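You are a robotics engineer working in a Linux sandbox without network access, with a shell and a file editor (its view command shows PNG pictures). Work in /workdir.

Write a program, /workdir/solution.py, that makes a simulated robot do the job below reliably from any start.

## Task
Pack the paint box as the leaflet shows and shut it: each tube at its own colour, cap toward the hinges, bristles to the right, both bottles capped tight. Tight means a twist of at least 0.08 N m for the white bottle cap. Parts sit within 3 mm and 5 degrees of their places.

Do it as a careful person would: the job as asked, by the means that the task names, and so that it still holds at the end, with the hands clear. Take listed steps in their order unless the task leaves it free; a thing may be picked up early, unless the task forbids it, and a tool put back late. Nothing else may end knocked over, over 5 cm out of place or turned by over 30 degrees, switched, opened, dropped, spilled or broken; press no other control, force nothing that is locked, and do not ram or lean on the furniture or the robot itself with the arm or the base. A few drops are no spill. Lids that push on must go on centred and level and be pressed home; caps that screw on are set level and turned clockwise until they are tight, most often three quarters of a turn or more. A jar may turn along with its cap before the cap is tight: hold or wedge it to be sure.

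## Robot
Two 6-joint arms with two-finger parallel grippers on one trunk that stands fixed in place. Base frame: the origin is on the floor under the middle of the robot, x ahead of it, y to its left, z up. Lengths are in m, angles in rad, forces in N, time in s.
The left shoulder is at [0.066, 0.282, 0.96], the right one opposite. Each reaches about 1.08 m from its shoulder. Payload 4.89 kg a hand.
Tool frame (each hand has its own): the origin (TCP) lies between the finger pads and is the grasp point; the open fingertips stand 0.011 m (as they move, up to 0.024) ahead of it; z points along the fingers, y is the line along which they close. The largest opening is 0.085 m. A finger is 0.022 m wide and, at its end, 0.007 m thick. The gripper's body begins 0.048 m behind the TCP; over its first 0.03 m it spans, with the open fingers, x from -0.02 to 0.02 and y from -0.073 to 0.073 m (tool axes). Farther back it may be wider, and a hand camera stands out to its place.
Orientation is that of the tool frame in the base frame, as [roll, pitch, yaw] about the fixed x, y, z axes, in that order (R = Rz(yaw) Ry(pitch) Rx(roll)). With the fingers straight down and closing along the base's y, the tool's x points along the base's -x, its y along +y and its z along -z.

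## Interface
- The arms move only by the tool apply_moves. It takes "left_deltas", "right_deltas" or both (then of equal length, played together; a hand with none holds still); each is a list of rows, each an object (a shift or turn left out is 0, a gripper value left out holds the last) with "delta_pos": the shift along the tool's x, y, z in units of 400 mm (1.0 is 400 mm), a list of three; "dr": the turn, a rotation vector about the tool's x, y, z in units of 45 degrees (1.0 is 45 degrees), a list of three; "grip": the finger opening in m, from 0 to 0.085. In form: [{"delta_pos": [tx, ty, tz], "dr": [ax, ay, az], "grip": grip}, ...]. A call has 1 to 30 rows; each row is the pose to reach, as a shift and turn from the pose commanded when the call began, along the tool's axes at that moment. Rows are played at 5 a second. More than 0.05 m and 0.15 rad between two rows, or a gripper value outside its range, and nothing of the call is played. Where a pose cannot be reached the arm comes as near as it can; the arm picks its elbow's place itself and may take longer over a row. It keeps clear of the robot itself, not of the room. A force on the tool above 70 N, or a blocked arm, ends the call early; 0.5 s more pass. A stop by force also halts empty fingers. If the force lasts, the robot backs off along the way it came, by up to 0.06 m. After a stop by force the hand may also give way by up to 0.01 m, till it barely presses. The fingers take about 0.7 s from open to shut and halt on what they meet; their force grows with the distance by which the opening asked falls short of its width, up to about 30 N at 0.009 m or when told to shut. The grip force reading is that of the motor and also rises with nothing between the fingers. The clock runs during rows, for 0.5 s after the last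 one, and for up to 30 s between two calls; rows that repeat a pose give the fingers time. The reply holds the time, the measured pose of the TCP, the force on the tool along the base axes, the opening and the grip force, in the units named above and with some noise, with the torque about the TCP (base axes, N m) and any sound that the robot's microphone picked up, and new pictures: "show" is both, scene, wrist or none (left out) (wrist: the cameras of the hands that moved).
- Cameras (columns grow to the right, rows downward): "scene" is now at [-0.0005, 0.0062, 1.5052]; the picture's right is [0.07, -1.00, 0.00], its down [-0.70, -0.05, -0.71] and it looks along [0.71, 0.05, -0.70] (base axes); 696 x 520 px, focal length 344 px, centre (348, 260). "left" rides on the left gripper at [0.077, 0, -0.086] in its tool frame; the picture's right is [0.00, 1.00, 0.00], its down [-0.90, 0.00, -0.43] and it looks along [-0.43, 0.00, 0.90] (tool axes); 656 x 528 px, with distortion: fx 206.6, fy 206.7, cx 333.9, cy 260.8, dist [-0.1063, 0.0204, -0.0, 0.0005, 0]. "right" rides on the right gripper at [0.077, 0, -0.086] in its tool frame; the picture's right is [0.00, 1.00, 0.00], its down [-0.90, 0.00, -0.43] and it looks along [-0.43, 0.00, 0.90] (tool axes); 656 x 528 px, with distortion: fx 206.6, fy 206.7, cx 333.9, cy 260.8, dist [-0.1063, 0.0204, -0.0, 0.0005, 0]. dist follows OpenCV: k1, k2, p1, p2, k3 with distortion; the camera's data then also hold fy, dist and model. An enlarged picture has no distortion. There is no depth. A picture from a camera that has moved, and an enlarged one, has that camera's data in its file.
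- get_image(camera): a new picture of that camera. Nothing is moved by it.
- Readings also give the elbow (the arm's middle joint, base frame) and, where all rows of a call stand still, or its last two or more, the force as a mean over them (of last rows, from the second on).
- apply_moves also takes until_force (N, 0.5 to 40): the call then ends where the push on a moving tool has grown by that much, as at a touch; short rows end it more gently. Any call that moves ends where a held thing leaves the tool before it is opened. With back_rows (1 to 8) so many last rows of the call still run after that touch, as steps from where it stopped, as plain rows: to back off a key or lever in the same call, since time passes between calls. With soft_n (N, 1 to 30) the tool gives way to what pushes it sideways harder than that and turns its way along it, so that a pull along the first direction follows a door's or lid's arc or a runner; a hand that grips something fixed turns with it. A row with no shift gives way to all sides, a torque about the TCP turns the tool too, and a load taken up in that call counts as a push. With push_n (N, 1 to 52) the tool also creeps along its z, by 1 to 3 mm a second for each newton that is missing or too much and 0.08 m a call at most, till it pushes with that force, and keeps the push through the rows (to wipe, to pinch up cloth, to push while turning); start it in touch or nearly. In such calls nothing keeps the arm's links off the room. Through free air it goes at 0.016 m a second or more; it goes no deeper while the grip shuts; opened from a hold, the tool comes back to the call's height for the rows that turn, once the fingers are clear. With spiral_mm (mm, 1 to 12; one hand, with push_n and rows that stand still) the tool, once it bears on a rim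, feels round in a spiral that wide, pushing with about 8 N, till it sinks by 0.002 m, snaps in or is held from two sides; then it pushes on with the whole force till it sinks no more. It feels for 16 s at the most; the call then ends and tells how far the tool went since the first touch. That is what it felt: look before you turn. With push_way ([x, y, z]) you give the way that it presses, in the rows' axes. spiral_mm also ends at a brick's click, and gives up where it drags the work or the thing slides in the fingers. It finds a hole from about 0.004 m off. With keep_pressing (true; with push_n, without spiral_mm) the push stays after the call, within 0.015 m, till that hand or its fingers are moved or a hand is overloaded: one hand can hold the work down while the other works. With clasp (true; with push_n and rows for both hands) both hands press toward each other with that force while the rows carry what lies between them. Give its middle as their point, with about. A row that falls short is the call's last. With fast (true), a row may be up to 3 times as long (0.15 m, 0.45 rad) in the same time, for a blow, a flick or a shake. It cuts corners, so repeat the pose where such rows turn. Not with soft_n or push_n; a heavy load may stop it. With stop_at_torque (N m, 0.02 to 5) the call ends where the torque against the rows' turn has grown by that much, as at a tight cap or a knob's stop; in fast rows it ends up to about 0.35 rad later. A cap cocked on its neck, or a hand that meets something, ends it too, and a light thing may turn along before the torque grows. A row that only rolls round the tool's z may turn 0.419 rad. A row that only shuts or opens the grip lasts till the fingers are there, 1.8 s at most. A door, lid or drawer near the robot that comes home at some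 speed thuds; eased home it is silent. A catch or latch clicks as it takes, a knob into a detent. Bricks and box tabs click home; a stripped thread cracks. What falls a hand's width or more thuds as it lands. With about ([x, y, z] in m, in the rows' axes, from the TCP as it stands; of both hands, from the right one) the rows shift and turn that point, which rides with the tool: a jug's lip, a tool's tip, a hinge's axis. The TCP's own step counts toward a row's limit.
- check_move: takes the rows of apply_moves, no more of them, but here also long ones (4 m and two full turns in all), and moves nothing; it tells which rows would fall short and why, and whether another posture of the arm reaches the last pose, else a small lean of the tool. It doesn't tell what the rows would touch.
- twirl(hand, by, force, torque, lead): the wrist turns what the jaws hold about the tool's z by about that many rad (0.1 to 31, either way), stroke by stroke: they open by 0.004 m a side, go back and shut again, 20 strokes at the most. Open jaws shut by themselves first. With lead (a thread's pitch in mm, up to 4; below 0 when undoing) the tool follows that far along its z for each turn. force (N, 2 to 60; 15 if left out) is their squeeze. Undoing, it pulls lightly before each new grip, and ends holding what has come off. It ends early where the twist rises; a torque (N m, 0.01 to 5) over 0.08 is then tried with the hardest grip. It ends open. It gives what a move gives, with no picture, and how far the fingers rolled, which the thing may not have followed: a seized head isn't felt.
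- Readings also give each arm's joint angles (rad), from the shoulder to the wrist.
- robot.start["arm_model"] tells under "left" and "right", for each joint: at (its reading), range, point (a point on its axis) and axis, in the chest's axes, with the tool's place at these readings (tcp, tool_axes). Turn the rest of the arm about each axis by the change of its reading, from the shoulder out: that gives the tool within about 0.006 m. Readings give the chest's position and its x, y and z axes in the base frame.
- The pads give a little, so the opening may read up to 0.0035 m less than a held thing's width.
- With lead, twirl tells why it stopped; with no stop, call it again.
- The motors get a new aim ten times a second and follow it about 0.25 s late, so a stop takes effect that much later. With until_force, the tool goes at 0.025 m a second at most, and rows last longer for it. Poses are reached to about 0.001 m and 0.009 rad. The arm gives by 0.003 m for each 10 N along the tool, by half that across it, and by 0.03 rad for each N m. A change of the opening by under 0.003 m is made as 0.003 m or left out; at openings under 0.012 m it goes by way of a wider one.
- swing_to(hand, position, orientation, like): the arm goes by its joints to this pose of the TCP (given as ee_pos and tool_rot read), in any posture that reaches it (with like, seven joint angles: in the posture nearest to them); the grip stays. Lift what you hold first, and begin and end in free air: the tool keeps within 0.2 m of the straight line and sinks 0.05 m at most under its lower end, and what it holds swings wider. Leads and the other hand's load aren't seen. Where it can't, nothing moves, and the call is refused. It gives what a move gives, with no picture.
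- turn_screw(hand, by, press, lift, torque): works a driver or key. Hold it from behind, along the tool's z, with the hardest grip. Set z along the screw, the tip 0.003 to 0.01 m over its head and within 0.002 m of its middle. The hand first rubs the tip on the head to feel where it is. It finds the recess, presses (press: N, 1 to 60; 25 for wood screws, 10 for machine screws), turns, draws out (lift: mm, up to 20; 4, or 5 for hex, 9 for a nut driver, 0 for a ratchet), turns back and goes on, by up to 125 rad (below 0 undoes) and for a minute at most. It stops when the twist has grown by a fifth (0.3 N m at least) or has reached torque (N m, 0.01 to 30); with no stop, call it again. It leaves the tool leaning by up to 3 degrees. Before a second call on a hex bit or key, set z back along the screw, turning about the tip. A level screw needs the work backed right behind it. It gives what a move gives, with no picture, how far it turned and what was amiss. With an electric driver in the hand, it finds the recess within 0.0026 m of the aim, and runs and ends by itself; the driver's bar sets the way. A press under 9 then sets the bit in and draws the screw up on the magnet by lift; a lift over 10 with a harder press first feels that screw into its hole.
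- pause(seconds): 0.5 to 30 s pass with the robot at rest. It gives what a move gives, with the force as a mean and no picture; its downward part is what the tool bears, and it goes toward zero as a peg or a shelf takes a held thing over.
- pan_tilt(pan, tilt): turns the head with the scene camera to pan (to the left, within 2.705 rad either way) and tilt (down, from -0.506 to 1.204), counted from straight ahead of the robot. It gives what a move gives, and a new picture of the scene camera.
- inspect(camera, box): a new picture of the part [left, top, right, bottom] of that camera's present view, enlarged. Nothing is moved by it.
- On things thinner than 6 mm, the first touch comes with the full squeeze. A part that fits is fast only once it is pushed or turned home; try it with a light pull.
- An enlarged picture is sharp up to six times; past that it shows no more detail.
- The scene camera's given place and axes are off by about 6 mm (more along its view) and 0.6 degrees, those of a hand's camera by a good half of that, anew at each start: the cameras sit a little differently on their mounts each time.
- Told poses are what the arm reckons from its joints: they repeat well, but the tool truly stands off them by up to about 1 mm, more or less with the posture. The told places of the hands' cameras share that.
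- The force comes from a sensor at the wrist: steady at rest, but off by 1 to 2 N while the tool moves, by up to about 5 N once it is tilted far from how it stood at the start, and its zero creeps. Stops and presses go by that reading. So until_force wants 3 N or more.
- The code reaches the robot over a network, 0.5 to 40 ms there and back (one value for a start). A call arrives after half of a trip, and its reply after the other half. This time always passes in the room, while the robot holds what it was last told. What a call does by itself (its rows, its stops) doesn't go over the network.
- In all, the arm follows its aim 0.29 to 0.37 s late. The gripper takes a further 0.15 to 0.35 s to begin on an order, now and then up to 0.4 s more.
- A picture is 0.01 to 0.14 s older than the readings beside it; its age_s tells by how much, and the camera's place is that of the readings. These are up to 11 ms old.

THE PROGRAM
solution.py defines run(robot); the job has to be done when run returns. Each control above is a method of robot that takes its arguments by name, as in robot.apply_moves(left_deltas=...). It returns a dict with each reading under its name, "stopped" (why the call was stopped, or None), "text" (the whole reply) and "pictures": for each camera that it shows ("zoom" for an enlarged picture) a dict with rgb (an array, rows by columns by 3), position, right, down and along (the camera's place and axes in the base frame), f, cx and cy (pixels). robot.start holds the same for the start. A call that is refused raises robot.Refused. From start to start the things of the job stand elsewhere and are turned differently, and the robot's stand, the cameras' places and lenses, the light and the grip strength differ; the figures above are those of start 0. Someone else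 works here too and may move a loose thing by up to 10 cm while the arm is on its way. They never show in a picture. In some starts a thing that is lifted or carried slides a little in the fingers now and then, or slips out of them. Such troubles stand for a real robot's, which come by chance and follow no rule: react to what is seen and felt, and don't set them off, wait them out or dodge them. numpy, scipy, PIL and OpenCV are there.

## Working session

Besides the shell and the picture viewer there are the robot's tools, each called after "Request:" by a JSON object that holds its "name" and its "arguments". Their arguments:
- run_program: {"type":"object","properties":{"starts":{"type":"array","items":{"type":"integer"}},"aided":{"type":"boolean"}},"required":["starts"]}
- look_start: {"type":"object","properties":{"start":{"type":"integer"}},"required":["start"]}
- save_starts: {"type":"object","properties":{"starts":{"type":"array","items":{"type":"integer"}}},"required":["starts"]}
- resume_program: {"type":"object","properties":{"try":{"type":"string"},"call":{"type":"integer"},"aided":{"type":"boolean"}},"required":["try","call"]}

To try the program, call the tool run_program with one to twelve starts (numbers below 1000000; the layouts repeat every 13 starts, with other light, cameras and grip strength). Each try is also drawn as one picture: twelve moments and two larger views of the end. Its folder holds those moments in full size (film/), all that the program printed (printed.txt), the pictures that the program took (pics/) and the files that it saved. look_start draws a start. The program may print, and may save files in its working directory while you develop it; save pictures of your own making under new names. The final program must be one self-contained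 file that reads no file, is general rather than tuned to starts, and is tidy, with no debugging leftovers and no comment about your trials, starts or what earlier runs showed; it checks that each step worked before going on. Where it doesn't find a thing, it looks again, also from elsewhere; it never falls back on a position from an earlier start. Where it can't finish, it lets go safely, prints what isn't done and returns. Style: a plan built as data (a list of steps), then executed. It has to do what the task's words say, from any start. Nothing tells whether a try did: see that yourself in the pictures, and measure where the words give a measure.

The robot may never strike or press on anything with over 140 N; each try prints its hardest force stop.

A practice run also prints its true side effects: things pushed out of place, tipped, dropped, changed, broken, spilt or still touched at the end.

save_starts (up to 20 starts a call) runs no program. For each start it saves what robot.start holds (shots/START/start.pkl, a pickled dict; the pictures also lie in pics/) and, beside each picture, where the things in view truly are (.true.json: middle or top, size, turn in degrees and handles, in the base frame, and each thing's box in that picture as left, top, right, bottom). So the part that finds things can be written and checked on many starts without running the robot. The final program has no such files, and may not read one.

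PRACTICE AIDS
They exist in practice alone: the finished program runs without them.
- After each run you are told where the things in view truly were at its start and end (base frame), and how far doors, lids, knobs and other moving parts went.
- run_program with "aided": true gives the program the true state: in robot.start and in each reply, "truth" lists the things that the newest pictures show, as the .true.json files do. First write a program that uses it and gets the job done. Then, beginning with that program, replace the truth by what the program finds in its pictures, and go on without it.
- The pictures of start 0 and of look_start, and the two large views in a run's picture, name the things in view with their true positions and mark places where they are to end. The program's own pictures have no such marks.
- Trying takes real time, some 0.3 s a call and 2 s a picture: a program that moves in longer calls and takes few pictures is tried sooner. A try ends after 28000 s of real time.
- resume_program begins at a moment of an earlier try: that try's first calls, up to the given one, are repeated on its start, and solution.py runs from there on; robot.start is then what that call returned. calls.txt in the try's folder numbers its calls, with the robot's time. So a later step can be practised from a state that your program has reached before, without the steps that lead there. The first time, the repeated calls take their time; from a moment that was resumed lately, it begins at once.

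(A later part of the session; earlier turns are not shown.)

```bash
cd /workdir && wc -l src/*.py && cat src/72_handling.py
```

```text
   160 src/10_geom.py
    90 src/20_hand.py
   167 src/25_shapes.py
   282 src/30_vision.py
   164 src/35_search.py
    40 src/40_kin.py
   154 src/50_arm.py
   300 src/55_scene.py
   259 src/60_plan.py
   163 src/70_skills.py
   243 src/72_handling.py
   171 src/75_closing.py
    38 src/80_plan.py
  2231 total


# ---------------------------------------------------------------------------------- taking and putting

# The fingers close under a tube's width in small steps, until the force in N is just enough to carry it level.
TUBE_SQUEEZES, TUBE_FORCE = np.arange(0.7, 2.3, 0.25) * MM, 2.0
WIGGLE = [(x * size * MM, y * size * MM) for size in (1.4, 2.8) for x, y in ((0, 1), (0, -1), (1, 0), (-1, 0))]


class Seat:
    """A part's place in the box (in mm), how deep it is let in there, the offsets at which it may be let go,
    and how far off it may seem to sit."""

    def __init__(self, place, depth, resting=LEVEL, releases=((0, 0, 0.3),), off=2.4, askew=4 * DEG):
        self.pose, self.depth = shift(*np.array(place) * MM) @ resting, depth * MM
        self.releases, self.off, self.askew = np.array(releases) * MM, np.array(off) * MM, askew

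    def stations(self, box):
        return [Station(box @ shift(*offset) @ self.pose, np.abs(offset) @ (1000, 1000, 400), final=True)
                for offset in self.releases]

    def takes(self, box, kind, T):
        """Whether a thing at this pose sits in the seat."""
        seated = box @ self.pose
        if kind.round:
            askew = np.arccos(np.clip(seated[:3, 2] @ T[:3, 2], -1, 1))
        else:
            trust = np.where(np.arange(3) == kind.axis, 0.5, 1.0)
            askew = min(np.linalg.norm(six_of(inv(seated @ twin) @ T)[3:] * trust) for twin in kind.twins)
        x, y, z = (inv(seated) @ T)[:3, 3] / self.off
        return np.linalg.norm([x, y, max(z, -z / 2)]) < 1 and askew < self.askew


class Handler(Watcher):
    """The robot at the bench, as it moves parts."""

    def close_on(self, part, hold):
        """Close the fingers on a part; tells whether they have it. A tube dents, so it gets only a light squeeze."""
        arm = hold.arm
        if part.kind is not TUBE:
            arm.jaws(hold.grip.width - 9 * MM)
            return -3 * MM < arm.width - hold.grip.width < 2.5 * MM
        points = apply(inv(hold.tool) @ part.pose, part.shape.points)
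        width = np.ptp(points[(np.abs(points[:, 0]) < PAD[0][0] * MM) & (points[:, 2] < tip_ahead(hold.grip.width)), 1])
        for squeeze in TUBE_SQUEEZES:
            arm.jaws(width - squeeze)
            if arm.squeeze() > TUBE_FORCE:
                return True
            arm.jaws(hold.opening)
        return False

    def grasp(self, part, hold):
        """Feel down round a part and take hold of it."""
        arm = hold.arm
        arm.steer(hold.backed(0.028), 0.7 * MM)
        if arm.feel(hold.tool, 5) > 2 * MM:
            arm.move(hold.backed())
            raise Trouble(f'the fingers met something on their way to the {part.name}')
        if not self.close_on(part, hold):
            self.release(hold)
            raise Trouble(f'the fingers did not close on the {part.name}')
        arm.held, arm.held_width, arm.mishaps = part, arm.width, 0
        arm.in_hand = hold.grip.centred(inv(arm.pose) @ part.pose)
        if part.kind is BAR:
            # The bar rolls till two sides lie on the pads, and the opening tells which two those are.
            roll = turn('x', np.arctan2(arm.in_hand[1, 2], arm.in_hand[1, 1]))
            arm.in_hand = arm.in_hand @ roll @ (LEVEL if arm.width < 13 * MM else ROLLED)

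    def release(self, hold):
        arm = hold.arm
        arm.jaws(hold.opening)
        arm.held, hold.tool = None, arm.aim
        arm.move(hold.backed())

    def take(self, part, hold):
        """Close a hand on a part, unless a close look shows that it may need another grip; tells whether it did."""
        thought, doubtful = part.pose, hold.cost > POOR_HOLD and not part.sighted
        self.sight(hold.arm, part, hold.backed(), hold.opening)
        seen = min((part.pose @ twin for twin in part.kind.twins), key=lambda T: gap(T, thought)[1])
        off, askew = gap(thought, seen)
        part.pose, hold.tool = seen, seen @ inv(thought) @ hold.tool
        changed = off > 8 * MM or askew > 8 * DEG or doubtful and (off > 2 * MM or askew > 3 * DEG)
        if changed or hand_room(hold.tool, hold.opening, self.scene.things(part)) < -0.3 * MM:
            return False
        self.grasp(part, hold)
        part.sighted = False
        return True

    def hand_over(self, part, giving, taking):
        self.travel(giving.arm, giving.tool)
        if self.take(part, taking):
            self.release(giving)
            self.park(giving.arm)
        giving.arm.in_hand = inv(giving.arm.pose) @ part.pose

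    def set_down(self, part, hold):
        arm = hold.arm
        self.travel(arm, shift(z=HOVER) @ hold.tool)
        arm.feel(shift(z=-2 * MM) @ hold.tool, step=0.002)
        part.pose = self.scene.squared(part.kind, hold.part_pose)
        self.release(hold)

    def line_up(self, part, hold, height):
        """Look at the load and the box, and bring the load over its place; tells whether it sat as was thought."""
        arm, scene = hold.arm, self.scene
        seated, part.pose = inv(scene.box) @ hold.part_pose, arm.pose @ arm.in_hand
        view = arm.look(np.vstack([part.corners(), part.corners(hold.part_pose)]), 0.012)
        if not scene.refit_box([view]):
            self.look_round()
            return False
        hold.part_pose, part.pose = scene.box @ seated, arm.pose @ arm.in_hand
        self.check_load(arm, [view, self.side_view(arm, hold.part_pose)])
        tool = hold.part_pose @ inv(arm.in_hand)
        off, askew = gap(tool, hold.tool)
        if off > 3 * MM or askew > 3 * DEG:
            return False
        hold.tool = tool
        arm.steer(shift(z=height) @ tool, 0.25 * MM if arm.aim[2, 3] < tool[2, 3] + height + 3 * MM else 1)
        return True

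    def work_in(self, hold):
        """Press a load lightly on the rim that has stopped it, and shift it about; tells whether it sank in."""
        arm = hold.arm
        for offset in WIGGLE:
            aside, height = self.scene.box[:3, :2] @ offset, arm.pose[2, 3]
            arm.press(shift(*aside) @ hold.tool, 5)
            if arm.pose[2, 3] < height - 1.2 * MM:
                tool = shift(*aside * 0.5) @ hold.tool
                arm.move(shift(z=max(0.0, arm.pose[2, 3] - tool[2, 3])) @ tool)
                if arm.pose[2, 3] < tool[2, 3] + 1 * MM or arm.feel(tool, 6, 0.0015) < 2 * MM:
                    return True
        return False

    def insert(self, part, hold, seat):
        """Let a part into its place, let go of it and see how it sits."""
        arm, scene, entry = hold.arm, self.scene, seat.depth + 3 * MM
        self.travel(arm, shift(z=HOVER) @ hold.tool)
        if not (self.line_up(part, hold, entry) and self.line_up(part, hold, entry)):
            return
        if arm.feel(hold.tool, step=0.0015) > 2 * MM and not self.work_in(hold):
            arm.move(shift(z=HOVER) @ hold.tool)
            raise Trouble(f'the {part.name} did not go in')
        self.release(hold)
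        part.pose = scene.box @ seat.pose
        view = arm.look(part.corners(), 0.015)
        scene.refit_box([view])
        views = scene.clear_views([view], part)
        part.pose = scene.nearby(views, part, part.pose, RESTING)
        if scene.grade(views, part, part.pose) < SEEN or not seat.takes(scene.box, part.kind, part.pose):
            self.sight(arm, part, hold.backed(), hold.opening)

    def drag(self, part, arm, tool, step):
        """Set the shut fingertips lightly on a part and draw it along."""
        thought = part.pose
        self.sight(arm, part, shift(z=HOVER) @ tool, 0)
        if gap(thought, part.pose)[0] < 5 * MM:
            part.tried.append(tool)
            arm.move(shift(z=0.012) @ tool)
            arm.feel(shift(z=-0.015) @ tool, 3, 0.002)
            arm.press(shift(*step) @ tool, 3)
            arm.move(shift(z=HOVER) @ arm.aim)
            part.pose = shift(*step) @ part.pose
            self.sight(arm, part, arm.aim, 0)

    def advance(self, part, goals, seat=None):
        """Make the next move that brings a part nearer to one of its goals."""
        if self.holder(part) and self.holder(part).mishaps > 1:
            self.give_up(part)
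            if part.pose is None:
                return None
        route = Route(self.scene, self.rig.arms, part, goals)
        holds = route.holds()
        if not holds:
            drag = not self.holder(part) and route.drag()
            if drag:
                return self.drag(part, *drag)
            self.give_up(part)
            raise Trouble(f'there is no way to move the {part.name}')
        hold = holds[0]
        part.tried.append(hold.tool)
        if hold.arm.held is not part:
            if self.take(part, hold):
                hold.arm.move(shift(z=HOVER) @ hold.arm.aim)
        elif hold.station.airborne:
            self.hand_over(part, *holds[:2])
        elif hold.station.final and seat:
            self.insert(part, hold, seat)
        else:
            self.set_down(part, hold)
        part.tried.pop()

    def give_up(self, part):
        """Put a part down wherever there is room, if a hand has it, and forget where it is."""
        for arm in self.rig.arms:
            if arm.held is part:
                route = Route(self.scene, [arm], part)
                holds = route.to_free_spot()
                if holds:
                    self.set_down(part, holds[0])
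        if not self.holder(part):
            part.lose()

    def holder(self, part):
        return next((arm for arm in self.rig.arms if arm.held is part), None)

    def recover(self, trouble):
        """After a mishap, find out what the hands still hold, and lift those that are close to things."""
        print(trouble)
        self.rig.call('pause', seconds=1)
        for arm in self.rig.arms:
            arm.mishaps += 1
            if arm.lost_load():
                part, arm.held = arm.held, None
                if not self.holder(part):
                    part.pose = arm.pose @ arm.in_hand
                    part.lose()
            if self.scene.bench is not None and hand_room(arm.pose, arm.width, self.scene.things(arm.held)) < 0.008:
                arm.play(arm.path(shift(z=HOVER) @ arm.aim))

    def persist(self, done, attempt, tries, failure):
        """Make attempts until something is done, recovering from each mishap."""
        for _ in range(tries):
            if done():
                return
            try:
                attempt()
            except Trouble as trouble:
                self.recover(trouble)
        if not done():
            raise Trouble(failure)

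    def is_seated(self, part, seat):
        return part.pose is not None and not self.holder(part) and seat.takes(self.scene.box, part.kind, part.pose)

    def pack(self, part, seat):
        def attempt():
            self.scene.need_open_lid()
            if part.pose is None:
                self.look_for(part)
            else:
                self.advance(part, seat.stations(self.scene.box), seat)

        self.persist(lambda: self.is_seated(part, seat), attempt, 24, f'the {part.name} is not in its place')
```

```bash
cd /workdir && cat src/70_skills.py src/80_plan.py
```

```text
# ---------------------------------------------------------------------------------- looking

# Rounds of places from which the left and the right hand look over the table: x, y, z and lean in degrees.
LOOKOUTS = [(((0.82, 0.33, 1.06, 10), (0.78, 0.10, 1.06, 10)), ((0.78, -0.12, 1.06, 10), (0.82, -0.38, 1.06, 10))),
            (((0.62, 0.33, 1.03, 0), (0.58, 0.08, 1.03, 0)), ((0.58, -0.10, 1.03, 0), (0.62, -0.38, 1.03, 0))),
            (((0.93, 0.38, 1.06, 15), (0.90, 0.12, 1.08, 15)), ((0.90, -0.14, 1.08, 15), (0.93, -0.42, 1.06, 15)))]


class Watcher:
    """The robot at the bench: it moves its hands about and keeps track of where things are."""

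    def __init__(self, robot):
        self.rig, self.scene, self.surveyed = Rig(robot), Scene(), False

    def way(self, arm, goal, opening=None):
        if self.scene.bench is None:
            return [shift(z=max(0.0, goal[2, 3] - arm.aim[2, 3])) @ arm.aim, goal]
        return clear_way(arm, goal, self.scene.things(arm.held) + [arm.other.hand()], max(arm.width, opening or 0))

    def go(self, arm, goal, opening=None):
        arm.move(*self.way(arm, goal, opening), grip=opening)
        if arm.held:
            arm.held.pose = arm.pose @ arm.in_hand

    def park(self, arm):
        if max(gap(arm.aim, PARKING[arm.name])) > 0.02:
            self.go(arm, PARKING[arm.name], None if arm.held else arm.width)
        if not arm.held and arm.width < OPEN - 5 * MM:
            arm.jaws(OPEN)

    def travel(self, arm, goal, opening=None):
        """Bring a hand to a pose by a clear way, after getting the other one out of the way if it is empty."""
        if not arm.other.held:
            self.park(arm.other)
        self.go(arm, goal, opening)

    def reachable(self, arm, poses, opening):
        """Those of the poses at which a hand has room, with the other one parked if it is empty."""
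        things, other = self.scene.things() if self.scene.bench is not None else [], arm.other
        if other.held:
            poses = [T for T in poses if links_room(arm, T, [], other.aim) > ARMS_APART and hand_room(T, opening, [other.hand()]) > 0.015]
        return [T for T in poses if arm.spare(T) > 0.006 and hand_room(T, opening, things) > 0.008
                and links_room(arm, T, things, PARKING[other.name]) > 0.006]

    def overview(self, arm, lookouts):
        """Pictures of this arm's half of the table."""
        views = []
        places = [tool_pose((x, y, z), lean=(0, -lean * DEG)) for x, y, z, lean in lookouts[self.rig.arms.index(arm)]]
        for T in self.reachable(arm, places, OPEN):
            self.travel(arm, T, OPEN)
            x, y = T[:2, 3]
            views.append(arm.look(np.array([(x - 0.22, y - 0.25, MAT_TOP), (x - 0.22, y + 0.25, MAT_TOP), (x + 0.32, y, MAT_TOP)])))
        return views

    def survey(self, lookouts):
        """Find the table, the bench, the box and the parts, and how each camera shows grey and sits on its hand."""
        scene, sights = self.scene, []
        for arm in self.rig.arms:
            views = self.overview(arm, lookouts)
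            if not views:
                raise Trouble(f'the {arm.name} hand has no place to look from')
            arm.grey = grey_of(views)
            for view in views:
                view.grey = arm.grey
            pads = arm.look(apply(arm.pose, pad_shape(round(arm.width / MM, 1)).corners), 0.006)
            pads.screens = []
            sights.append((arm, views, pads))
        everything = [view for _, views, _ in sights for view in views]
        scene.find_box(everything)
        for arm, views, pads in sights:
            arm.mount = calibrate(views, pads, scene.box)
        scene.find_bench(everything)
        scene.find_table(everything)
        if not scene.refit_box(everything):
            raise Trouble('the box is not clearly seen')
        scene.refit_lid(everything)
        if abs(heading(inv(scene.bench) @ scene.box)) > 90 * DEG:
            everything += [view for arm in self.rig.arms[::-1] for view in self.overview(arm, LOOKOUTS[1])]
        scene.find_parts(everything)
        self.surveyed = True

    def look_round(self, lookouts=LOOKOUTS[0]):
        """Look over the whole table again for the box and for the parts that are missing."""
        for arm in self.rig.arms:
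            if arm.held:
                self.park(arm)
        views = [view for arm in self.rig.arms if not arm.held for view in self.overview(arm, lookouts)]
        self.scene.follow_box(views)
        self.scene.find_parts(views)

    def look_about(self, place, radius=0.15):
        """Pictures of a piece of the table from up to three sides."""
        arm = max(self.rig.arms, key=lambda arm: arm.spare(tool_pose((*place[:2], 0.9))))
        foot, views = np.r_[np.clip(place[0], 0.6, 1.05), place[1], MAT_TOP], []
        for yaw in (-55, 0, 55):
            poses = [pose(foot) @ turn('z', yaw * DEG) @ tool_pose((-back, 0, height), lean=(0, -back * 2))
                     for height in (0.15, 0.2, 0.29) for back in (0, 0.05, 0.12)]
            for T in self.reachable(arm, poses, OPEN)[:1]:
                self.travel(arm, T, OPEN)
                views.append(arm.look(foot + ring(2, 0, radius, sides=8)))
        return views

    def look_for(self, part):
        """Seek a part close round where it was last, in the box, and then all over the table, each time from elsewhere."""
        for T in (part.last_seen, self.scene.box) if part.last_seen is not None and part.searches % 3 == 0 else ():
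            views = part.pose is None and self.look_about(T[:3, 3], max(0.15, 0.1 + part.kind.radius))
            if views:
                self.scene.refit_box(views)
                self.scene.find_near(views, part, T[:3, 3])
        if part.pose is None:
            self.scene.mirages += [(part.kind, part.last_seen)] * (part.last_seen is not None)
            self.look_round(LOOKOUTS[part.searches % 3])
        part.searches += 1

    def sight(self, arm, part, hover, opening):
        """Look at a part from beside a hover pose and from that pose; it is lost unless it is about where it was."""
        views = []
        aside = [shift(z=up) @ hover @ shift(y=side) for up, far in ((0.02, 0.06), (0.05, 0.06), (0.06, 0.02), (0, 0.03))
                 for side in sorted((far, -far), key=lambda side: gap(arm.aim, hover @ shift(y=side))[0])]
        for T in self.reachable(arm, aside, opening)[:1] + [hover]:
            self.travel(arm, T, opening)
            views.append(arm.look(part.corners(), 0.012))
        if self.scene.in_box(part.pose):
            self.scene.refit_box(views)
        mark, T = self.scene.settled(views, part, part.pose)
        if mark < SEEN:
            part.lose()
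            raise Trouble(f'the {part.name} is not where it was')
        part.pose, part.sighted, part.searches = T, True, 0

    def side_view(self, arm, target):
        """The other hand's picture of a load over its target, with that camera's place set right by the box."""
        scene = self.scene
        view = arm.other.look(np.vstack([arm.held.corners(), apply(scene.box, BOX.shape.corners)]))
        views, facing = [view.among(scene.case()[1:] + scene.loose())], pose(scene.box[:3, 3], view.camera[:3, :3])
        seen = fit(views, BOX.shape, likeliest(views, BOX.shape, scene.box, facing, [12 * MM, 12 * MM, 0, 0, 0, 0]), FAR_OFF, 3 * MM)
        view.camera = shift(*(target - seen @ inv(scene.box) @ target)[:3, 3]) @ view.camera
        return view

    def check_load(self, arm, views):
        """Find from pictures how a part now sits in the fingers."""
        part, pads = arm.held, arm.pose @ shift(z=tip_ahead(arm.width) - 4 * MM)
        views = self.scene.clear_views(views, part)

        def best_of(T, spans, doubt):
            T = likeliest(views, part.shape, T, pads, spans)
            T = likeliest(views, part.shape, T, pads, np.divide(spans, 6))
            T = fit(views, part.shape, T, doubt, 1.5 * MM, pads[:3, :3])
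            return support(views, part.shape, T), T

        kept = best_of(part.pose, [2 * MM, 0, 0, 0, 0, 0], GRIPPED)
        others = [best_of(part.pose, [9 * MM, 0, 9 * MM, 0, 18 * DEG, 0], SLID)]
        if max(kept[0], others[0][0]) < 1.25 * SEEN:
            others.append(best_of(part.pose, [20 * MM, 0, 14 * MM, 0, 60 * DEG, 0], SLID))
        if part.kind is BAR:
            others += [best_of(kept[1] @ shift(x * MM), [4 * MM, 0, 0, 0, 0, 0], GRIPPED) for x in (-24, -16, -8, 8, 16, 24)]
        slid = max(others, key=lambda pair: pair[0])
        mark, T = kept if kept[0] > 0.88 * slid[0] else slid
        if mark < SEEN:
            raise Trouble(f'the {part.name} is not seen in the fingers')
        part.pose, arm.in_hand = T, inv(arm.pose) @ T


# ---------------------------------------------------------------------------------- the job

def plan(scene):
    """The leaflet's steps, each as its words, the skill that does it and that skill's arguments."""
    tube_releases = [(x, 0, z) for x in (0, -1, 1) for z in (3, 3.8, 5)]
    return [
        ('find the box and the parts', Packer.find_everything),
        ('turn the box to face the robot', Packer.face_box),
        *[(f'lay the {tube.name} in its slot', Packer.pack, tube, Seat((x, 46.3, 12.3), 6, RESTING_TUBE, tube_releases))
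          for tube, x in zip(scene.tubes.values(), SLOTS)],
        ('lay the keeper bar over the tubes', Packer.pack, scene.bar, Seat((0, BAR_NOTCH, 29.3), 15.7)),
        ('slide the divider in', Packer.pack, scene.divider, Seat((DIVIDER_GROOVE, SOCKET_ROW, 21), 32, off=(2.4, 6, 2.4))),
        ('stand the dipper in its socket', Packer.pack, scene.dipper, Seat((SOCKETS[0], SOCKET_ROW, 21), 12)),
        *[('stand a bottle in its socket', Packer.pack, bottle, Seat((x, SOCKET_ROW, 31), 12))
          for bottle, x in zip(scene.bottles, SOCKETS[1:])],
        *[('screw a cap on tight', Packer.screw_on, cap, x) for cap, x in zip(scene.caps, SOCKETS[1:])],
        *[('lay a brush in the racks', Packer.pack, brush, Seat((-74, y, 30.3), 8, releases=[(0, 0, z) for z in (0.5, 3, 5, 7, 8)]))
          for brush, y in zip(scene.brushes, NOTCHES)],
        ('shut the lid', Packer.shut_lid),
    ]


def run(robot):
    packer = Packer(robot)
    steps = plan(packer.scene)
    try:
        while steps:
            _, skill, *arguments = steps[0]
            skill(packer, *arguments)
            steps.pop(0)
    except Trouble as trouble:
        print(f'Stopped, as {trouble}. Not done:', '; '.join(words for words, *_ in steps))
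    try:
        packer.stand_back()
    except Trouble as trouble:
        print(f'Could not stand back, as {trouble}.')
```

```bash
cd /workdir && cat src/55_scene.py src/75_closing.py
```

```text
# ---------------------------------------------------------------------------------- what is where

# How far a pose may be off, along and about three axes, before it is fitted to pictures.
ANYHOW = [6 * MM, 6 * MM, 6 * MM, 15 * DEG, 15 * DEG, 10 * DEG]
RESTING = [3 * MM, 3 * MM, 1.5 * MM, 2 * DEG, 2 * DEG, 5 * DEG]
LYING = [3 * MM, 3 * MM, 0.25 * MM, 0.05 * DEG, 0.05 * DEG, 5 * DEG]
FLAT = [3 * MM, 3 * MM, 1 * MM, 0.03 * DEG, 0.03 * DEG, 1 * DEG]
FAR_OFF = [3 * MM, 3 * MM, 3 * MM, 0.2 * DEG, 0.2 * DEG, 0.3 * DEG]
GRIPPED = [1 * MM, 1 * MM, 0.25 * MM, 0.3 * DEG, 0.1 * DEG, 0.3 * DEG]
SLID = [8 * MM, 1 * MM, 8 * MM, 0.5 * DEG, 15 * DEG, 0.5 * DEG]
HINGED = [1 * MM, 1 * MM, 1 * MM, 10 * DEG, 0.2 * DEG, 0.2 * DEG]
SEEN, LID_OPEN = 0.36, 95 * DEG


class Part:
    def __init__(self, kind, paint='paint'):
        self.kind, self.shape, self.paint = kind, kind.shape, paint
        self.pose, self.last_seen, self.sighted, self.searches, self.tried = None, None, False, 0, []
        self.name = kind.name if paint == 'paint' else f'{paint} {kind.name}'

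    def corners(self, T=None):
        return apply(self.pose if T is None else T, self.shape.corners)

    def failures(self, tool):
        """How often a try at this part with about this pose of the tool has gone wrong."""
        return sum(np.all(np.less(gap(tool, T), (0.008, 8 * DEG))) for T in self.tried)

    def lose(self):
        self.pose, self.last_seen, self.sighted = None, self.pose, False


class Scene:
    """The poses of the table, the bench (its mat), the box and the parts, as last seen."""

    def __init__(self):
        self.table = self.bench = self.box = None
        self.lid, self.mirages, self.table_seen = LID_OPEN, [], False
        self.tubes = {paint: Part(TUBE, paint) for paint in PAINTS}
        self.bottles, self.caps, self.brushes = ([Part(kind) for _ in range(count)]
                                                 for kind, count in ((BOTTLE, 2), (CAP, 2), (BRUSH, 3)))
        self.bar, self.divider, self.dipper = Part(BAR), Part(DIVIDER), Part(DIPPER)
        self.parts = [*self.tubes.values(), *self.bottles, *self.brushes, *self.caps, self.bar, self.divider, self.dipper]

    def case(self, box=None):
        box = self.box if box is None else box
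        return [(BOX.shape, box), (LID, box @ hinged(self.lid))]

    def loose(self, *but):
        return [(part.shape, part.pose) for part in self.parts if part.pose is not None and part not in but]

    def furniture(self):
        return [(TABLE, self.table), (BENCH, self.bench)]

    def things(self, *but):
        """All that the hands keep clear of, the large things first."""
        return self.furniture() + [(BOX.shape, self.box), (LID_BERTH, self.box @ hinged(self.lid))] + self.loose(*but)

    def within(self, frame, places, half, middle=(0, 0)):
        """Which places lie over a rectangle of a frame."""
        return np.all(np.abs((places[..., :2] - frame[:2, 3]) @ frame[:2, :2] - middle) < half, axis=-1)

    def in_box(self, T):
        return self.within(self.box, T[:3, 3], (0.16, 0.102)) and T[2, 3] < MAT_TOP + 0.065

    def move_box(self, box):
        """The box is now here, and so is what lies in it."""
        for part in self.parts:
            if part.pose is not None and self.in_box(part.pose):
                part.pose = box @ inv(self.box) @ part.pose
        self.box = box

    def find_bench(self, views):
        views = [view.among(self.case()) for view in views]
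        found = Chart(views, *TABLE_CORNERS, 5 * MM).search(MAT, TABLE_TOP, 3)
        mats = [T @ turn('z', np.pi * (T[1, 0] > 0)) for _, T in found]
        mats = [fit(views, MAT.shape, likeliest(views, MAT.shape, T, T, BOX_SPANS), FLAT, 3 * MM) for T in mats]
        mats = [T for T in mats if grade(views, MAT.shape, T) > SEEN]
        if not mats:
            raise Trouble('the mat is not in sight')
        self.bench = levelled(max(mats, key=lambda T: grade(views, MAT.shape, T)), MAT_TOP)

    def find_table(self, views):
        """Find the table by its edges. If the front one doesn't show, the table is taken to lie square under the mat."""
        def fitted(T):
            for spans in ([0, 0.05, 0, 0, 0, 8 * DEG], [0.09, 0, 0, 0, 0, 0]):
                T = likeliest(views, TOP, T, T, spans, faint=40)
            return fit(views, TOP, T, FLAT, 3 * MM)

        views = [view.among(self.case() + [(MAT.shape, self.bench)]) for view in views]
        T = max((fitted(self.bench @ shift(y=y)) for y in (-0.03, 0, 0.03, 0.06)), key=lambda T: explained(views, TOP, T))
        index, _, strength = edges_borne(views, TOP, T)
        self.table_seen = strength[TOP.points[index, 1] < TOP.low[0, 1] + MM].sum() > 30
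        self.table = levelled(T, MAT_TOP) if self.table_seen else self.bench

    def find_box(self, views):
        found = Chart(views, *TABLE_CORNERS, 5 * MM).search(BOX, MAT_TOP, 3)
        if not found:
            raise Trouble('the box is not in sight')
        boxes = [fit(views, BOX.shape, T, FLAT, 8 * MM) for _, T in found]
        self.move_box(levelled(max(boxes, key=lambda T: grade(views, BOX.shape, T)), MAT_TOP))

    def refit_box(self, views):
        """Follow the box by a small shift; tells whether it was still there."""
        def fitted(T):
            T = fit(views, BOX.shape, T, FLAT, 3 * MM)
            return support(views, BOX.shape, T), T

        views, level = [view.among(self.case()[1:] + self.loose()) for view in views], levelled(self.box, MAT_TOP)
        mark, box = fitted(level)
        if mark < 0.55:
            mark, box = max((mark, box), fitted(likeliest(views, BOX.shape, level, level, BOX_SPANS)), key=lambda pair: pair[0])
        if mark > 0.4:
            self.move_box(box)
        return mark > 0.4

    def refit_lid(self, views):
        """Find how far the lid is open: about as far as was thought, or else it has fallen shut or back."""
        def evidence(T):
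            uncovered = [view.among([(LID, T)] + self.loose()) for view in views]
            return explained(views, LID, T) + explained(uncovered, BOX.shape, self.box)

        lids = [fit(views, LID, self.box @ hinged(angle), HINGED, 8 * MM, self.box[:3, :3]) for angle in (self.lid, 0, LID_OPEN)]
        T = max(lids, key=evidence)
        if support(views, LID, T) > SEEN:
            self.lid = -six_of(inv(self.box) @ T)[3]

    def follow_box(self, views):
        """Find the box in views of the whole table, though it may have been moved or its lid may have fallen."""
        if not self.refit_box(views):
            self.refit_lid(views)
            if not self.refit_box(views):
                self.find_box(views)

    def need_open_lid(self):
        if self.lid < 80 * DEG:
            raise Trouble('the lid has fallen shut')

    def squared(self, kind, T):
        """The pose of a round thing or a brush, spun about its axis so that its y lies level or along the bench."""
        if kind is BRUSH:
            return T @ turn('x', np.arctan2(-T[2, 1], T[2, 2]))
        if not kind.round:
            return T
        y = np.cross(UP, T[:3, 2]) if np.hypot(*T[:2, 2]) > 0.1 else np.cross(T[:3, 2], self.bench[:3, 0])
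        return pose(T[:3, 3], np.stack([np.cross(unit(y), T[:3, 2]), unit(y), T[:3, 2]], axis=1))

    def ground(self, places):
        """The height of the mat or the table under these places."""
        return np.where(self.within(self.bench, places, (0.42, 0.15)), MAT_TOP, TABLE_TOP)

    def laid(self, kind, T, well_above=4 * MM):
        """The pose nearest to T at which a thing lies flat, and on the mat or the table unless it is well above them."""
        T = self.squared(kind, T)
        resting, twin = max(((lie, twin) for lie, _ in kind.lies for twin in kind.twins),
                            key=lambda pair: pair[0][2, :3] @ (T @ pair[1])[2, :3])
        foot = T @ twin @ inv(resting)
        height = min((MAT_TOP, TABLE_TOP), key=lambda level: abs(level - foot[2, 3]))
        height = max(height if abs(height - foot[2, 3]) < well_above else foot[2, 3], self.ground(T[:3, 3]))
        flat = levelled(foot, height) @ resting
        return pose((*T[:2, 3], flat[2, 3]), flat[:3, :3])

    def grade(self, views, part, T, known=()):
        """How well the views bear out a part at a pose, and not at all if it would be sunk in the mat or the table."""
        corners = part.corners(T)
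        return grade(views, part.shape, T, part.paint, known) * np.all(corners[:, 2] > self.ground(corners) - 6 * MM)

    def clear_views(self, views, part):
        return [view.among(self.case() + self.loose(part) + [(FIXTURES, self.bench)]) for view in views]

    def nearby(self, views, part, T, doubt):
        """The pose of a part that is within a few mm of T."""
        T = likeliest(views, part.shape, T, pose(T[:3, 3]), [8 * MM, 8 * MM, 0, 0, 0, 5 * DEG * (not part.kind.round)])
        return fit(views, part.shape, T, doubt, 1.5 * MM)

    def tumbled(self, views, part, T):
        """Fits of a round thing near T that stands, leans on an edge or lies, whichever way."""
        for tilt, yaw in [(0, 0), *itertools.product((25, 90), range(0, 360, 45))]:
            U = pose(T[:3, 3]) @ turn('z', yaw * DEG) @ turn('y', tilt * DEG)
            U = shift(z=np.max(self.ground(part.corners(U)) - part.corners(U)[:, 2])) @ U
            U = likeliest(views, part.shape, U, pose(U[:3, 3]), [12 * MM, 12 * MM, 0, 0, 0, 0])
            yield fit(views, part.shape, U, ANYHOW, 3 * MM)

    def afloat(self, part, T):
        """Whether a part is raised or tilted with nothing to rest on or lean against."""
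        down = self.laid(part.kind, T, 1)
        if T[2, 3] < down[2, 3] + 2 * MM and gap(self.squared(part.kind, T), down)[1] < 4 * DEG:
            return False
        others = self.case() + self.loose(part) + [(FIXTURES, self.bench), (BACKDROP, self.table)]
        on_mat = self.within(self.bench, part.corners(T), (0.426, 0.156)).all()
        return room(part.shape, T, others + [(MAT.shape, self.bench)] * (not on_mat), 4 * MM, 3 * MM) > 3 * MM

    def settled(self, views, part, T):
        """The grade and pose of a part that is about at T. It lies flat unless the views speak against that."""
        def best_fit(T):
            flats = [self.laid(part.kind, T)]
            if part.kind is BAR and not self.in_box(T):
                flats = [self.laid(BAR, T @ roll, 1) for roll in (LEVEL, ROLLED)]
                flats = [likeliest(views, part.shape, U, levelled(U, U[2, 3]), [0, 16 * MM, 0, 0, 0, 5 * DEG]) for U in flats]
            fits = [(self.nearby(views, part, U, LYING), 1) for U in flats] + [
                (fit(views, part.shape, T, ANYHOW, 4 * MM), 0.86),
                (fit(views, part.shape, self.nearby(views, part, T, RESTING), ANYHOW, 2 * MM), 0.86)]
            return fits[np.argmax([self.grade(views, part, U) * trust * 0.7 ** self.afloat(part, U) for U, trust in fits])][0]

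        views, thought = self.clear_views(views, part), T
        T = best_fit(T)
        if part.kind.round and not self.in_box(T) and self.grade(views, part, T) < 0.6:
            others = [U for U in self.tumbled(views, part, thought) if self.grade(views, part, U) > 1.25 * SEEN]
            T = max([T, *others], key=lambda U: explained(views, part.shape, U))
        if part.kind is DIPPER or part.kind is CAP and not self.in_box(T):
            T = max((T, best_fit(T @ OVERTURNED)), key=lambda U: explained(views, part.shape, U))
        return self.grade(views, part, T), self.squared(part.kind, T)

    def chart(self, views, low, high, *but):
        """A map of a piece of the table, without what is known to be there already."""
        chart = Chart(views, low, high, 2 * MM)
        chart.blank_out(self.case() + self.loose(*but) + [(BACKDROP, self.table)])
        return chart

    def candidates(self, chart, part, count=1):
        """Where things like this part seem to lie on the table, with their grades, the best first."""
        def on_mat(places):
            return self.within(self.bench, places, (0.445, 0.175))

        def on_table(places):
            return self.within(self.table, places, (0.6, 0.355), (0, 0.095)) & ~self.within(self.bench, places, (0.42, 0.15))

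        levels = [(MAT_TOP, on_mat), (TABLE_TOP, on_table)] + [(MAT_TOP + 0.012, on_mat)] * (part.kind is BRUSH)
        found = [pair for height, allowed in levels for pair in chart.search(part.kind, height, count + 10, allowed)]
        found = sorted(found, key=lambda pair: -pair[0])[:2 * count + 14]
        return self.borne_out(chart.views, part, found + [(1.0, self.bench @ STAND)] * (part.kind is DIVIDER), RESTING)

    def best_way_round(self, views, part, T):
        """A round thing on its side looks much the same after a quarter turn; this tells which way it lies."""
        ways = [pose(T[:3, 3], turn('z', quarters * np.pi / 2)[:3, :3] @ T[:3, :3]) for quarters in range(4 if abs(T[2, 2]) < 0.5 else 1)]
        return max((self.nearby(views, part, way, LYING) for way in ways), key=lambda U: support(views, part.shape, U))

    def possible(self, part, T):
        """Whether a part could be at a pose: not inside anything else, and not up in the air."""
        others = self.case() + self.loose(part) + [(FIXTURES, self.bench)] * part.kind.round
        return (all(gap(T, U)[0] > 6 * MM for shape, U in others if shape is part.shape)
                and any(room(part.shape, shift(z=up) @ T, others, 0, -2.5 * MM) > -2.5 * MM for up in (0, 2 * MM))
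                and room(part.shape, T, self.furniture() + others, 8 * MM, 7 * MM) < 7 * MM)

    def borne_out(self, views, part, found, doubt):
        """Fit and grade the poses that a search has found, and leave out those at which other things are."""
        views, graded, kept = self.clear_views(views, part), [], []
        others = self.case() + self.loose(part) + [(FIXTURES, self.bench), (MAT.shape, self.bench)]
        known = [outlines(view, others) for view in views]
        for score, T in found:
            T = self.best_way_round(views, part, T) if part.kind.round else T
            if part.kind is BAR:
                T = fit(views, part.shape, T, RESTING, 3 * MM)
                T = likeliest(views, part.shape, T, T, [0.06, 0, 0, 0, 0, 0])
            T = fit(views, part.shape, T, doubt, 3 * MM)
            flat = self.laid(part.kind, T)
            if 2 * MM < flat[2, 3] - T[2, 3] < 12 * MM:
                T = max((T, self.nearby(views, part, flat, LYING)), key=lambda U: self.grade(views, part, U))
            elif abs(flat[2, 3] - T[2, 3]) < 2 * MM and flat[2, :3] @ self.squared(part.kind, T)[2, :3] > np.cos(4 * DEG):
                T = flat
            trust = score ** 0.2 * (1 if self.within(self.bench, T[:3, 3], (0.445, 0.175)) else 0.8)
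            trust *= 0.6 ** sum(kind is part.kind and gap(T, U)[0] < 0.015 for kind, U in self.mirages)
            trust *= 0.8 if part.kind.round and T[2, 2] < 0.5 else 1
            if self.possible(part, T):
                graded.append((self.grade(views, part, T, known), trust, self.squared(part.kind, T)))
        for mark, _, T in sorted(graded, key=lambda entry: -entry[0] * entry[1]):
            if room(part.shape, T, [(part.shape, U) for _, U in kept]) > 1 * MM:
                kept.append((mark, T))
        return kept

    def find_near(self, views, part, place):
        """Find a part that has fallen or been moved, on the table or on any level of the box."""
        chart = Chart(views, place[:2] - 0.14 - part.kind.radius, place[:2] + 0.14 + part.kind.radius, 2 * MM)
        chart.blank_out([(BACKDROP, self.table)])
        found = [pair for height in MAT_TOP + np.array([-12, 0, 6, 12, 18, 26, 34]) * MM
                 for pair in chart.search(part.kind, height, 6)]
        known = [other.pose for other in self.parts if other.kind is part.kind and other.pose is not None]
        found = [(score, T) for score, T in found if all(gap(T, U)[0] > 0.008 for U in known)]
        graded = self.borne_out(views, part, sorted(found, key=lambda pair: -pair[0])[:30], ANYHOW)
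        part.pose = next((T for mark, T in graded if mark > SEEN), None)

    def find_parts(self, views):
        """Find all parts whose places are not known, the plainest kinds first."""
        chart = self.chart(views, *TABLE_CORNERS)
        for kind in (TUBE, BOTTLE, BRUSH, CAP, BAR, DIVIDER, DIPPER):
            missing = [part for part in self.parts if part.kind is kind and part.pose is None]
            if not missing:
                continue
            poses = [T for mark, T in self.candidates(chart, Part(kind), len(missing))[:len(missing)] if mark > 0.2]
            if kind is TUBE and poses:
                paints = name_paints([self.paint_of(views, T) for T in poses], [part.paint for part in missing])
                missing = [self.tubes[paint] for paint in paints]
            for part, T in zip(missing, poses):
                part.pose = T
            chart.blank_out([(kind.shape, T) for T in poses] + [(REST, self.bench)] * (kind is BRUSH))

    def paint_of(self, views, T):
        seen, names = map(np.concatenate, zip(*[surface_tints(view.among(self.case()), TUBE.shape, T) for view in views]))
        return np.median(seen[names == 'paint'], axis=0)


# ---------------------------------------------------------------------------------- the box, the caps and the lid

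BOX_GRIP = tool_pose((0.130, SOCKET_ROW * MM, 0.0105), 90 * DEG)
BOX_PIVOT, BOX_HOME, BOX_BACKS = -0.03, 0.015, (0.072, 0.06, 0.05)
CAP_GRIP = tool_pose((0, 0, tip_ahead(0.025) - 4.5 * MM), 90 * DEG)
CAP_LOOSE, CAP_TIGHT, CAP_TORQUE = 57, 52, 0.14


def lag_of_box(arm, block_width, way):
    """How the box lags behind the hand that turns it one way, told by how far it has prised the fingers apart."""
    angles, pivot = np.arange(25) * DEG, shift(*BOX_GRIP[:3, 3])
    twist = np.interp(arm.width, (block_width + 0.022 * np.sin(angles)) / np.cos(angles), angles)
    return pivot @ turn('z', -way * twist) @ inv(pivot)


class Packer(Handler):
    """The robot at the bench, with all that the job asks of it."""

    def find_everything(self):
        rounds, self.surveyed = iter(LOOKOUTS), False
        self.persist(lambda: self.surveyed, lambda: self.survey(next(rounds)), len(LOOKOUTS), 'the things are not in sight')

    def carrier(self, boxes):
        """An arm and its grip that can slide the box through these poses, or None."""
        scene, boxes = self.scene, np.array([self.scene.box, *boxes])
        for lean, arm, way in itertools.product(sorted(range(-12, 13, 2), key=abs), self.rig.arms, (0, np.pi)):
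            grip = BOX_GRIP @ turn('y', lean * DEG) @ shift(z=-tip_ahead(0.06)) @ turn('z', way)
            spare, rolls, _ = arm.linkage.solve(boxes @ grip)
            if spare.min() > 0.008 and np.abs(np.diff(rolls)).max() < 1 and all(
                    links_room(arm, box @ grip, scene.furniture() + scene.case(box), PARKING[arm.other.name]) > 0 for box in boxes):
                return arm, grip
        return None

    def slide_box(self, boxes):
        """Take the box by the block of its sockets and slide it through these poses."""
        scene = self.scene
        if not self.carrier(boxes):
            raise Trouble('there is no way to slide the box')
        arm, grip = self.carrier(boxes)
        self.travel(arm, shift(z=HOVER) @ scene.box @ grip, 0.068)
        if not scene.refit_box([arm.look(apply(scene.box, [(0.06, -0.1, 0.04), (0.16, 0.05, 0.04), (0.16, -0.1, 0)]))]):
            return self.look_round()
        arm.steer(shift(z=0.035) @ scene.box @ grip, 0.7 * MM)
        if arm.feel(scene.box @ grip) > 2 * MM:
            raise Trouble('the fingers met something on their way to the box')
        arm.jaws(0.0)
        scene.move_box(levelled(scene.box, MAT_TOP))
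        block_width, way = arm.width, np.sign(heading(inv(boxes[0]) @ boxes[:2][-1]))
        for box in boxes + boxes[-1:]:
            stopped = arm.play(arm.path(box @ inv(scene.box) @ arm.aim, step=0.008, swing=0.06))
            scene.move_box(levelled(arm.pose @ inv(grip) @ lag_of_box(arm, block_width, way), MAT_TOP))
            if stopped or gap(arm.aim, scene.box @ grip)[1] > 28 * DEG:
                break
        arm.play(arm.path(scene.box @ grip, swing=0.06))
        arm.jaws(0.068)
        arm.move(shift(z=HOVER) @ arm.aim)
        if not scene.refit_box(self.look_about(scene.box[:3, 3])):
            self.look_round()

    def box_at(self, y, angle=0.0):
        """The box's pose on the middle line of the mat, turned by an angle from how it stands."""
        return pose(apply(self.scene.bench, (0, y, 0))) @ turn('z', heading(self.scene.box) + angle)

    def turn_box(self):
        """Clear one thing out of the box's way, or if nothing is in it, slide the box up to a quarter of the way round."""
        scene, ways = self.scene, []
        scene.need_open_lid()
        for part in scene.parts:
            if part.pose is None and part.searches < 3:
                return self.look_for(part)
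        angle = heading(inv(scene.box) @ scene.bench)
        for sweep in (angle, angle - np.sign(angle) * 2 * np.pi):
            boxes = [self.box_at(np.interp(abs(sweep - part), (15 * DEG, 50 * DEG), (BOX_HOME, BOX_PIVOT)), part)
                     for part in np.linspace(0, sweep, 2 + int(abs(sweep) / (6 * DEG)))]
            stage = boxes[:len(boxes) // 2 + 1] if abs(sweep) > 120 * DEG else boxes
            if abs(sweep) < 215 * DEG and self.carrier(stage):
                swept = [thing for box in boxes for thing in scene.case(box)]
                blockers = [part for part in scene.parts if self.holder(part) or part.pose is not None
                            and not scene.in_box(part.pose) and room(part.shape, part.pose, swept) < 5 * MM]
                ways.append((sorted(blockers, key=lambda part: not self.holder(part)), swept, stage))
        if not ways:
            raise Trouble('there is no way to turn the box')
        blockers, swept, stage = min(ways, key=lambda way: len(way[0]))
        if not blockers:
            return self.slide_box(stage)
        spots = Route(scene, self.rig.arms, blockers[0]).free_spots(swept)
        goals = [Station(spot.pose, spot.cost, final=True) for spot in spots]
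        backs = [self.box_at(y) for y in BOX_BACKS if y > (inv(scene.bench) @ scene.box)[1, 3] + 0.012 and self.carrier([self.box_at(y)])]
        if backs and not Route(scene, self.rig.arms, blockers[0], goals).holds():
            self.slide_box(backs[:1])
        else:
            self.advance(blockers[0], goals)

    def face_box(self):
        """Turn the box round if need be, and then survey afresh, as its inside gives the cameras better marks."""
        def facing():
            return abs(heading(inv(self.scene.bench) @ self.scene.box)) < 25 * DEG

        if not facing():
            self.persist(facing, self.turn_box, 24, 'the box does not face the robot')
            self.find_everything()

    def tighten(self, cap, seat):
        """Turn a cap that sits on its bottle until the twist is there; tells whether it went down and is tight."""
        scene = self.scene
        arm = max(self.rig.arms, key=lambda arm: arm.spare(scene.box @ seat.pose @ CAP_GRIP))
        self.travel(arm, shift(z=HOVER) @ scene.box @ seat.pose @ CAP_GRIP, 0.035)
        scene.refit_box([arm.look(cap.corners(), 0.03)])
        tool = levelled(scene.box @ seat.pose, cap.pose[2, 3]) @ CAP_GRIP
        arm.steer(shift(z=0.014) @ tool)
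        if arm.feel(tool, step=0.003) > 2 * MM:
            raise Trouble('the fingers met something on their way to the cap')
        reply = arm.twirl(by=14, torque=CAP_TORQUE, lead=2.5)
        cap.pose = levelled(cap.pose, min(cap.pose[2, 3], arm.pose[2, 3] - CAP_GRIP[2, 3]))
        arm.jaws(0.035)
        arm.move(shift(z=HOVER) @ arm.aim)
        self.sight(arm, cap, shift(z=HOVER) @ tool, 0.035)
        return 'rose to the torque' in reply['text']

    def screw_on(self, cap, x):
        loose, tight = Seat((x, SOCKET_ROW, CAP_LOOSE), 6, askew=10 * DEG), Seat((x, SOCKET_ROW, CAP_TIGHT), 0)
        halfway, twists = Seat((x, SOCKET_ROW, (CAP_LOOSE + CAP_TIGHT) / 2), 0, askew=10 * DEG), [False]

        def attempt():
            if not any(self.is_seated(cap, seat) for seat in (halfway, tight)):
                self.pack(cap, loose)
            twists.append(self.tighten(cap, loose))

        self.persist(lambda: twists[-1] and self.is_seated(cap, tight), attempt, 4, 'the cap is not tight')

    def at_tab(self, angle):
        """The tool's pose when its fingertips pinch the sides of the lid's tab, with the lid so far open."""
        box = self.scene.box
        pivot = apply(box @ hinged(angle), (0, -0.2165, 0.01425))
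        return tool_pose(pivot, heading(box) + np.pi / 2, box[:2, 0] * 45 * DEG) @ shift(z=4 * MM - tip_ahead(0.04))

    def look_at_lid(self, arm):
        self.travel(arm, self.at_tab(self.scene.lid) @ shift(z=-0.06), 0.06)
        front = [(-0.08, -0.22, 0.03), (0.08, -0.22, -0.03), (0, -0.1, 0)]
        angles = (self.scene.lid, 0) if self.scene.lid < 80 * DEG else (self.scene.lid,)
        self.scene.refit_lid([arm.look(np.vstack([apply(self.scene.box @ hinged(angle), front) for angle in angles]))])

    def lower_lid(self):
        """Lead the lid down by its tab."""
        scene = self.scene
        arc = np.array([self.at_tab(angle) for angle in np.linspace(scene.lid, 0, 10)])
        arm = max(self.rig.arms, key=lambda arm: arm.spare(arc).min())
        self.look_at_lid(arm)
        arm.steer(self.at_tab(scene.lid) @ shift(z=-0.02), 0.7 * MM)
        arm.feel(self.at_tab(scene.lid), 5)
        arm.jaws(0.034)
        if arm.width > 0.037:
            steps = np.r_[np.arange(scene.lid, 6 * DEG, -2.5 * DEG), np.arange(min(scene.lid, 6 * DEG), 0, -0.5 * DEG)]
            if not arm.play([self.at_tab(angle) for angle in steps[steps > 2 * DEG]]):
                arm.play([self.at_tab(angle) for angle in steps[steps <= 2 * DEG]] + [self.at_tab(0)], until_force=6)
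            scene.lid = min(steps, key=lambda angle: gap(self.at_tab(angle), arm.pose)[0], default=0.0)
        arm.jaws(0.06)
        arm.move(arm.aim @ shift(z=-0.06))
        self.look_at_lid(arm)

    def shut_lid(self):
        self.persist(lambda: self.scene.lid < 1.2 * DEG, self.lower_lid, 3, 'the lid is not shut')

    def stand_back(self):
        """Put down what the hands hold and take them clear of the bench."""
        for arm in self.rig.arms:
            self.persist(lambda: not arm.held, lambda: self.give_up(arm.held), 3, f'the {arm.name} hand is not empty')
        for arm in self.rig.arms:
            self.persist(lambda: gap(arm.aim, PARKING[arm.name])[0] < 0.02, lambda: self.park(arm), 3, f'the {arm.name} hand is not clear')
```

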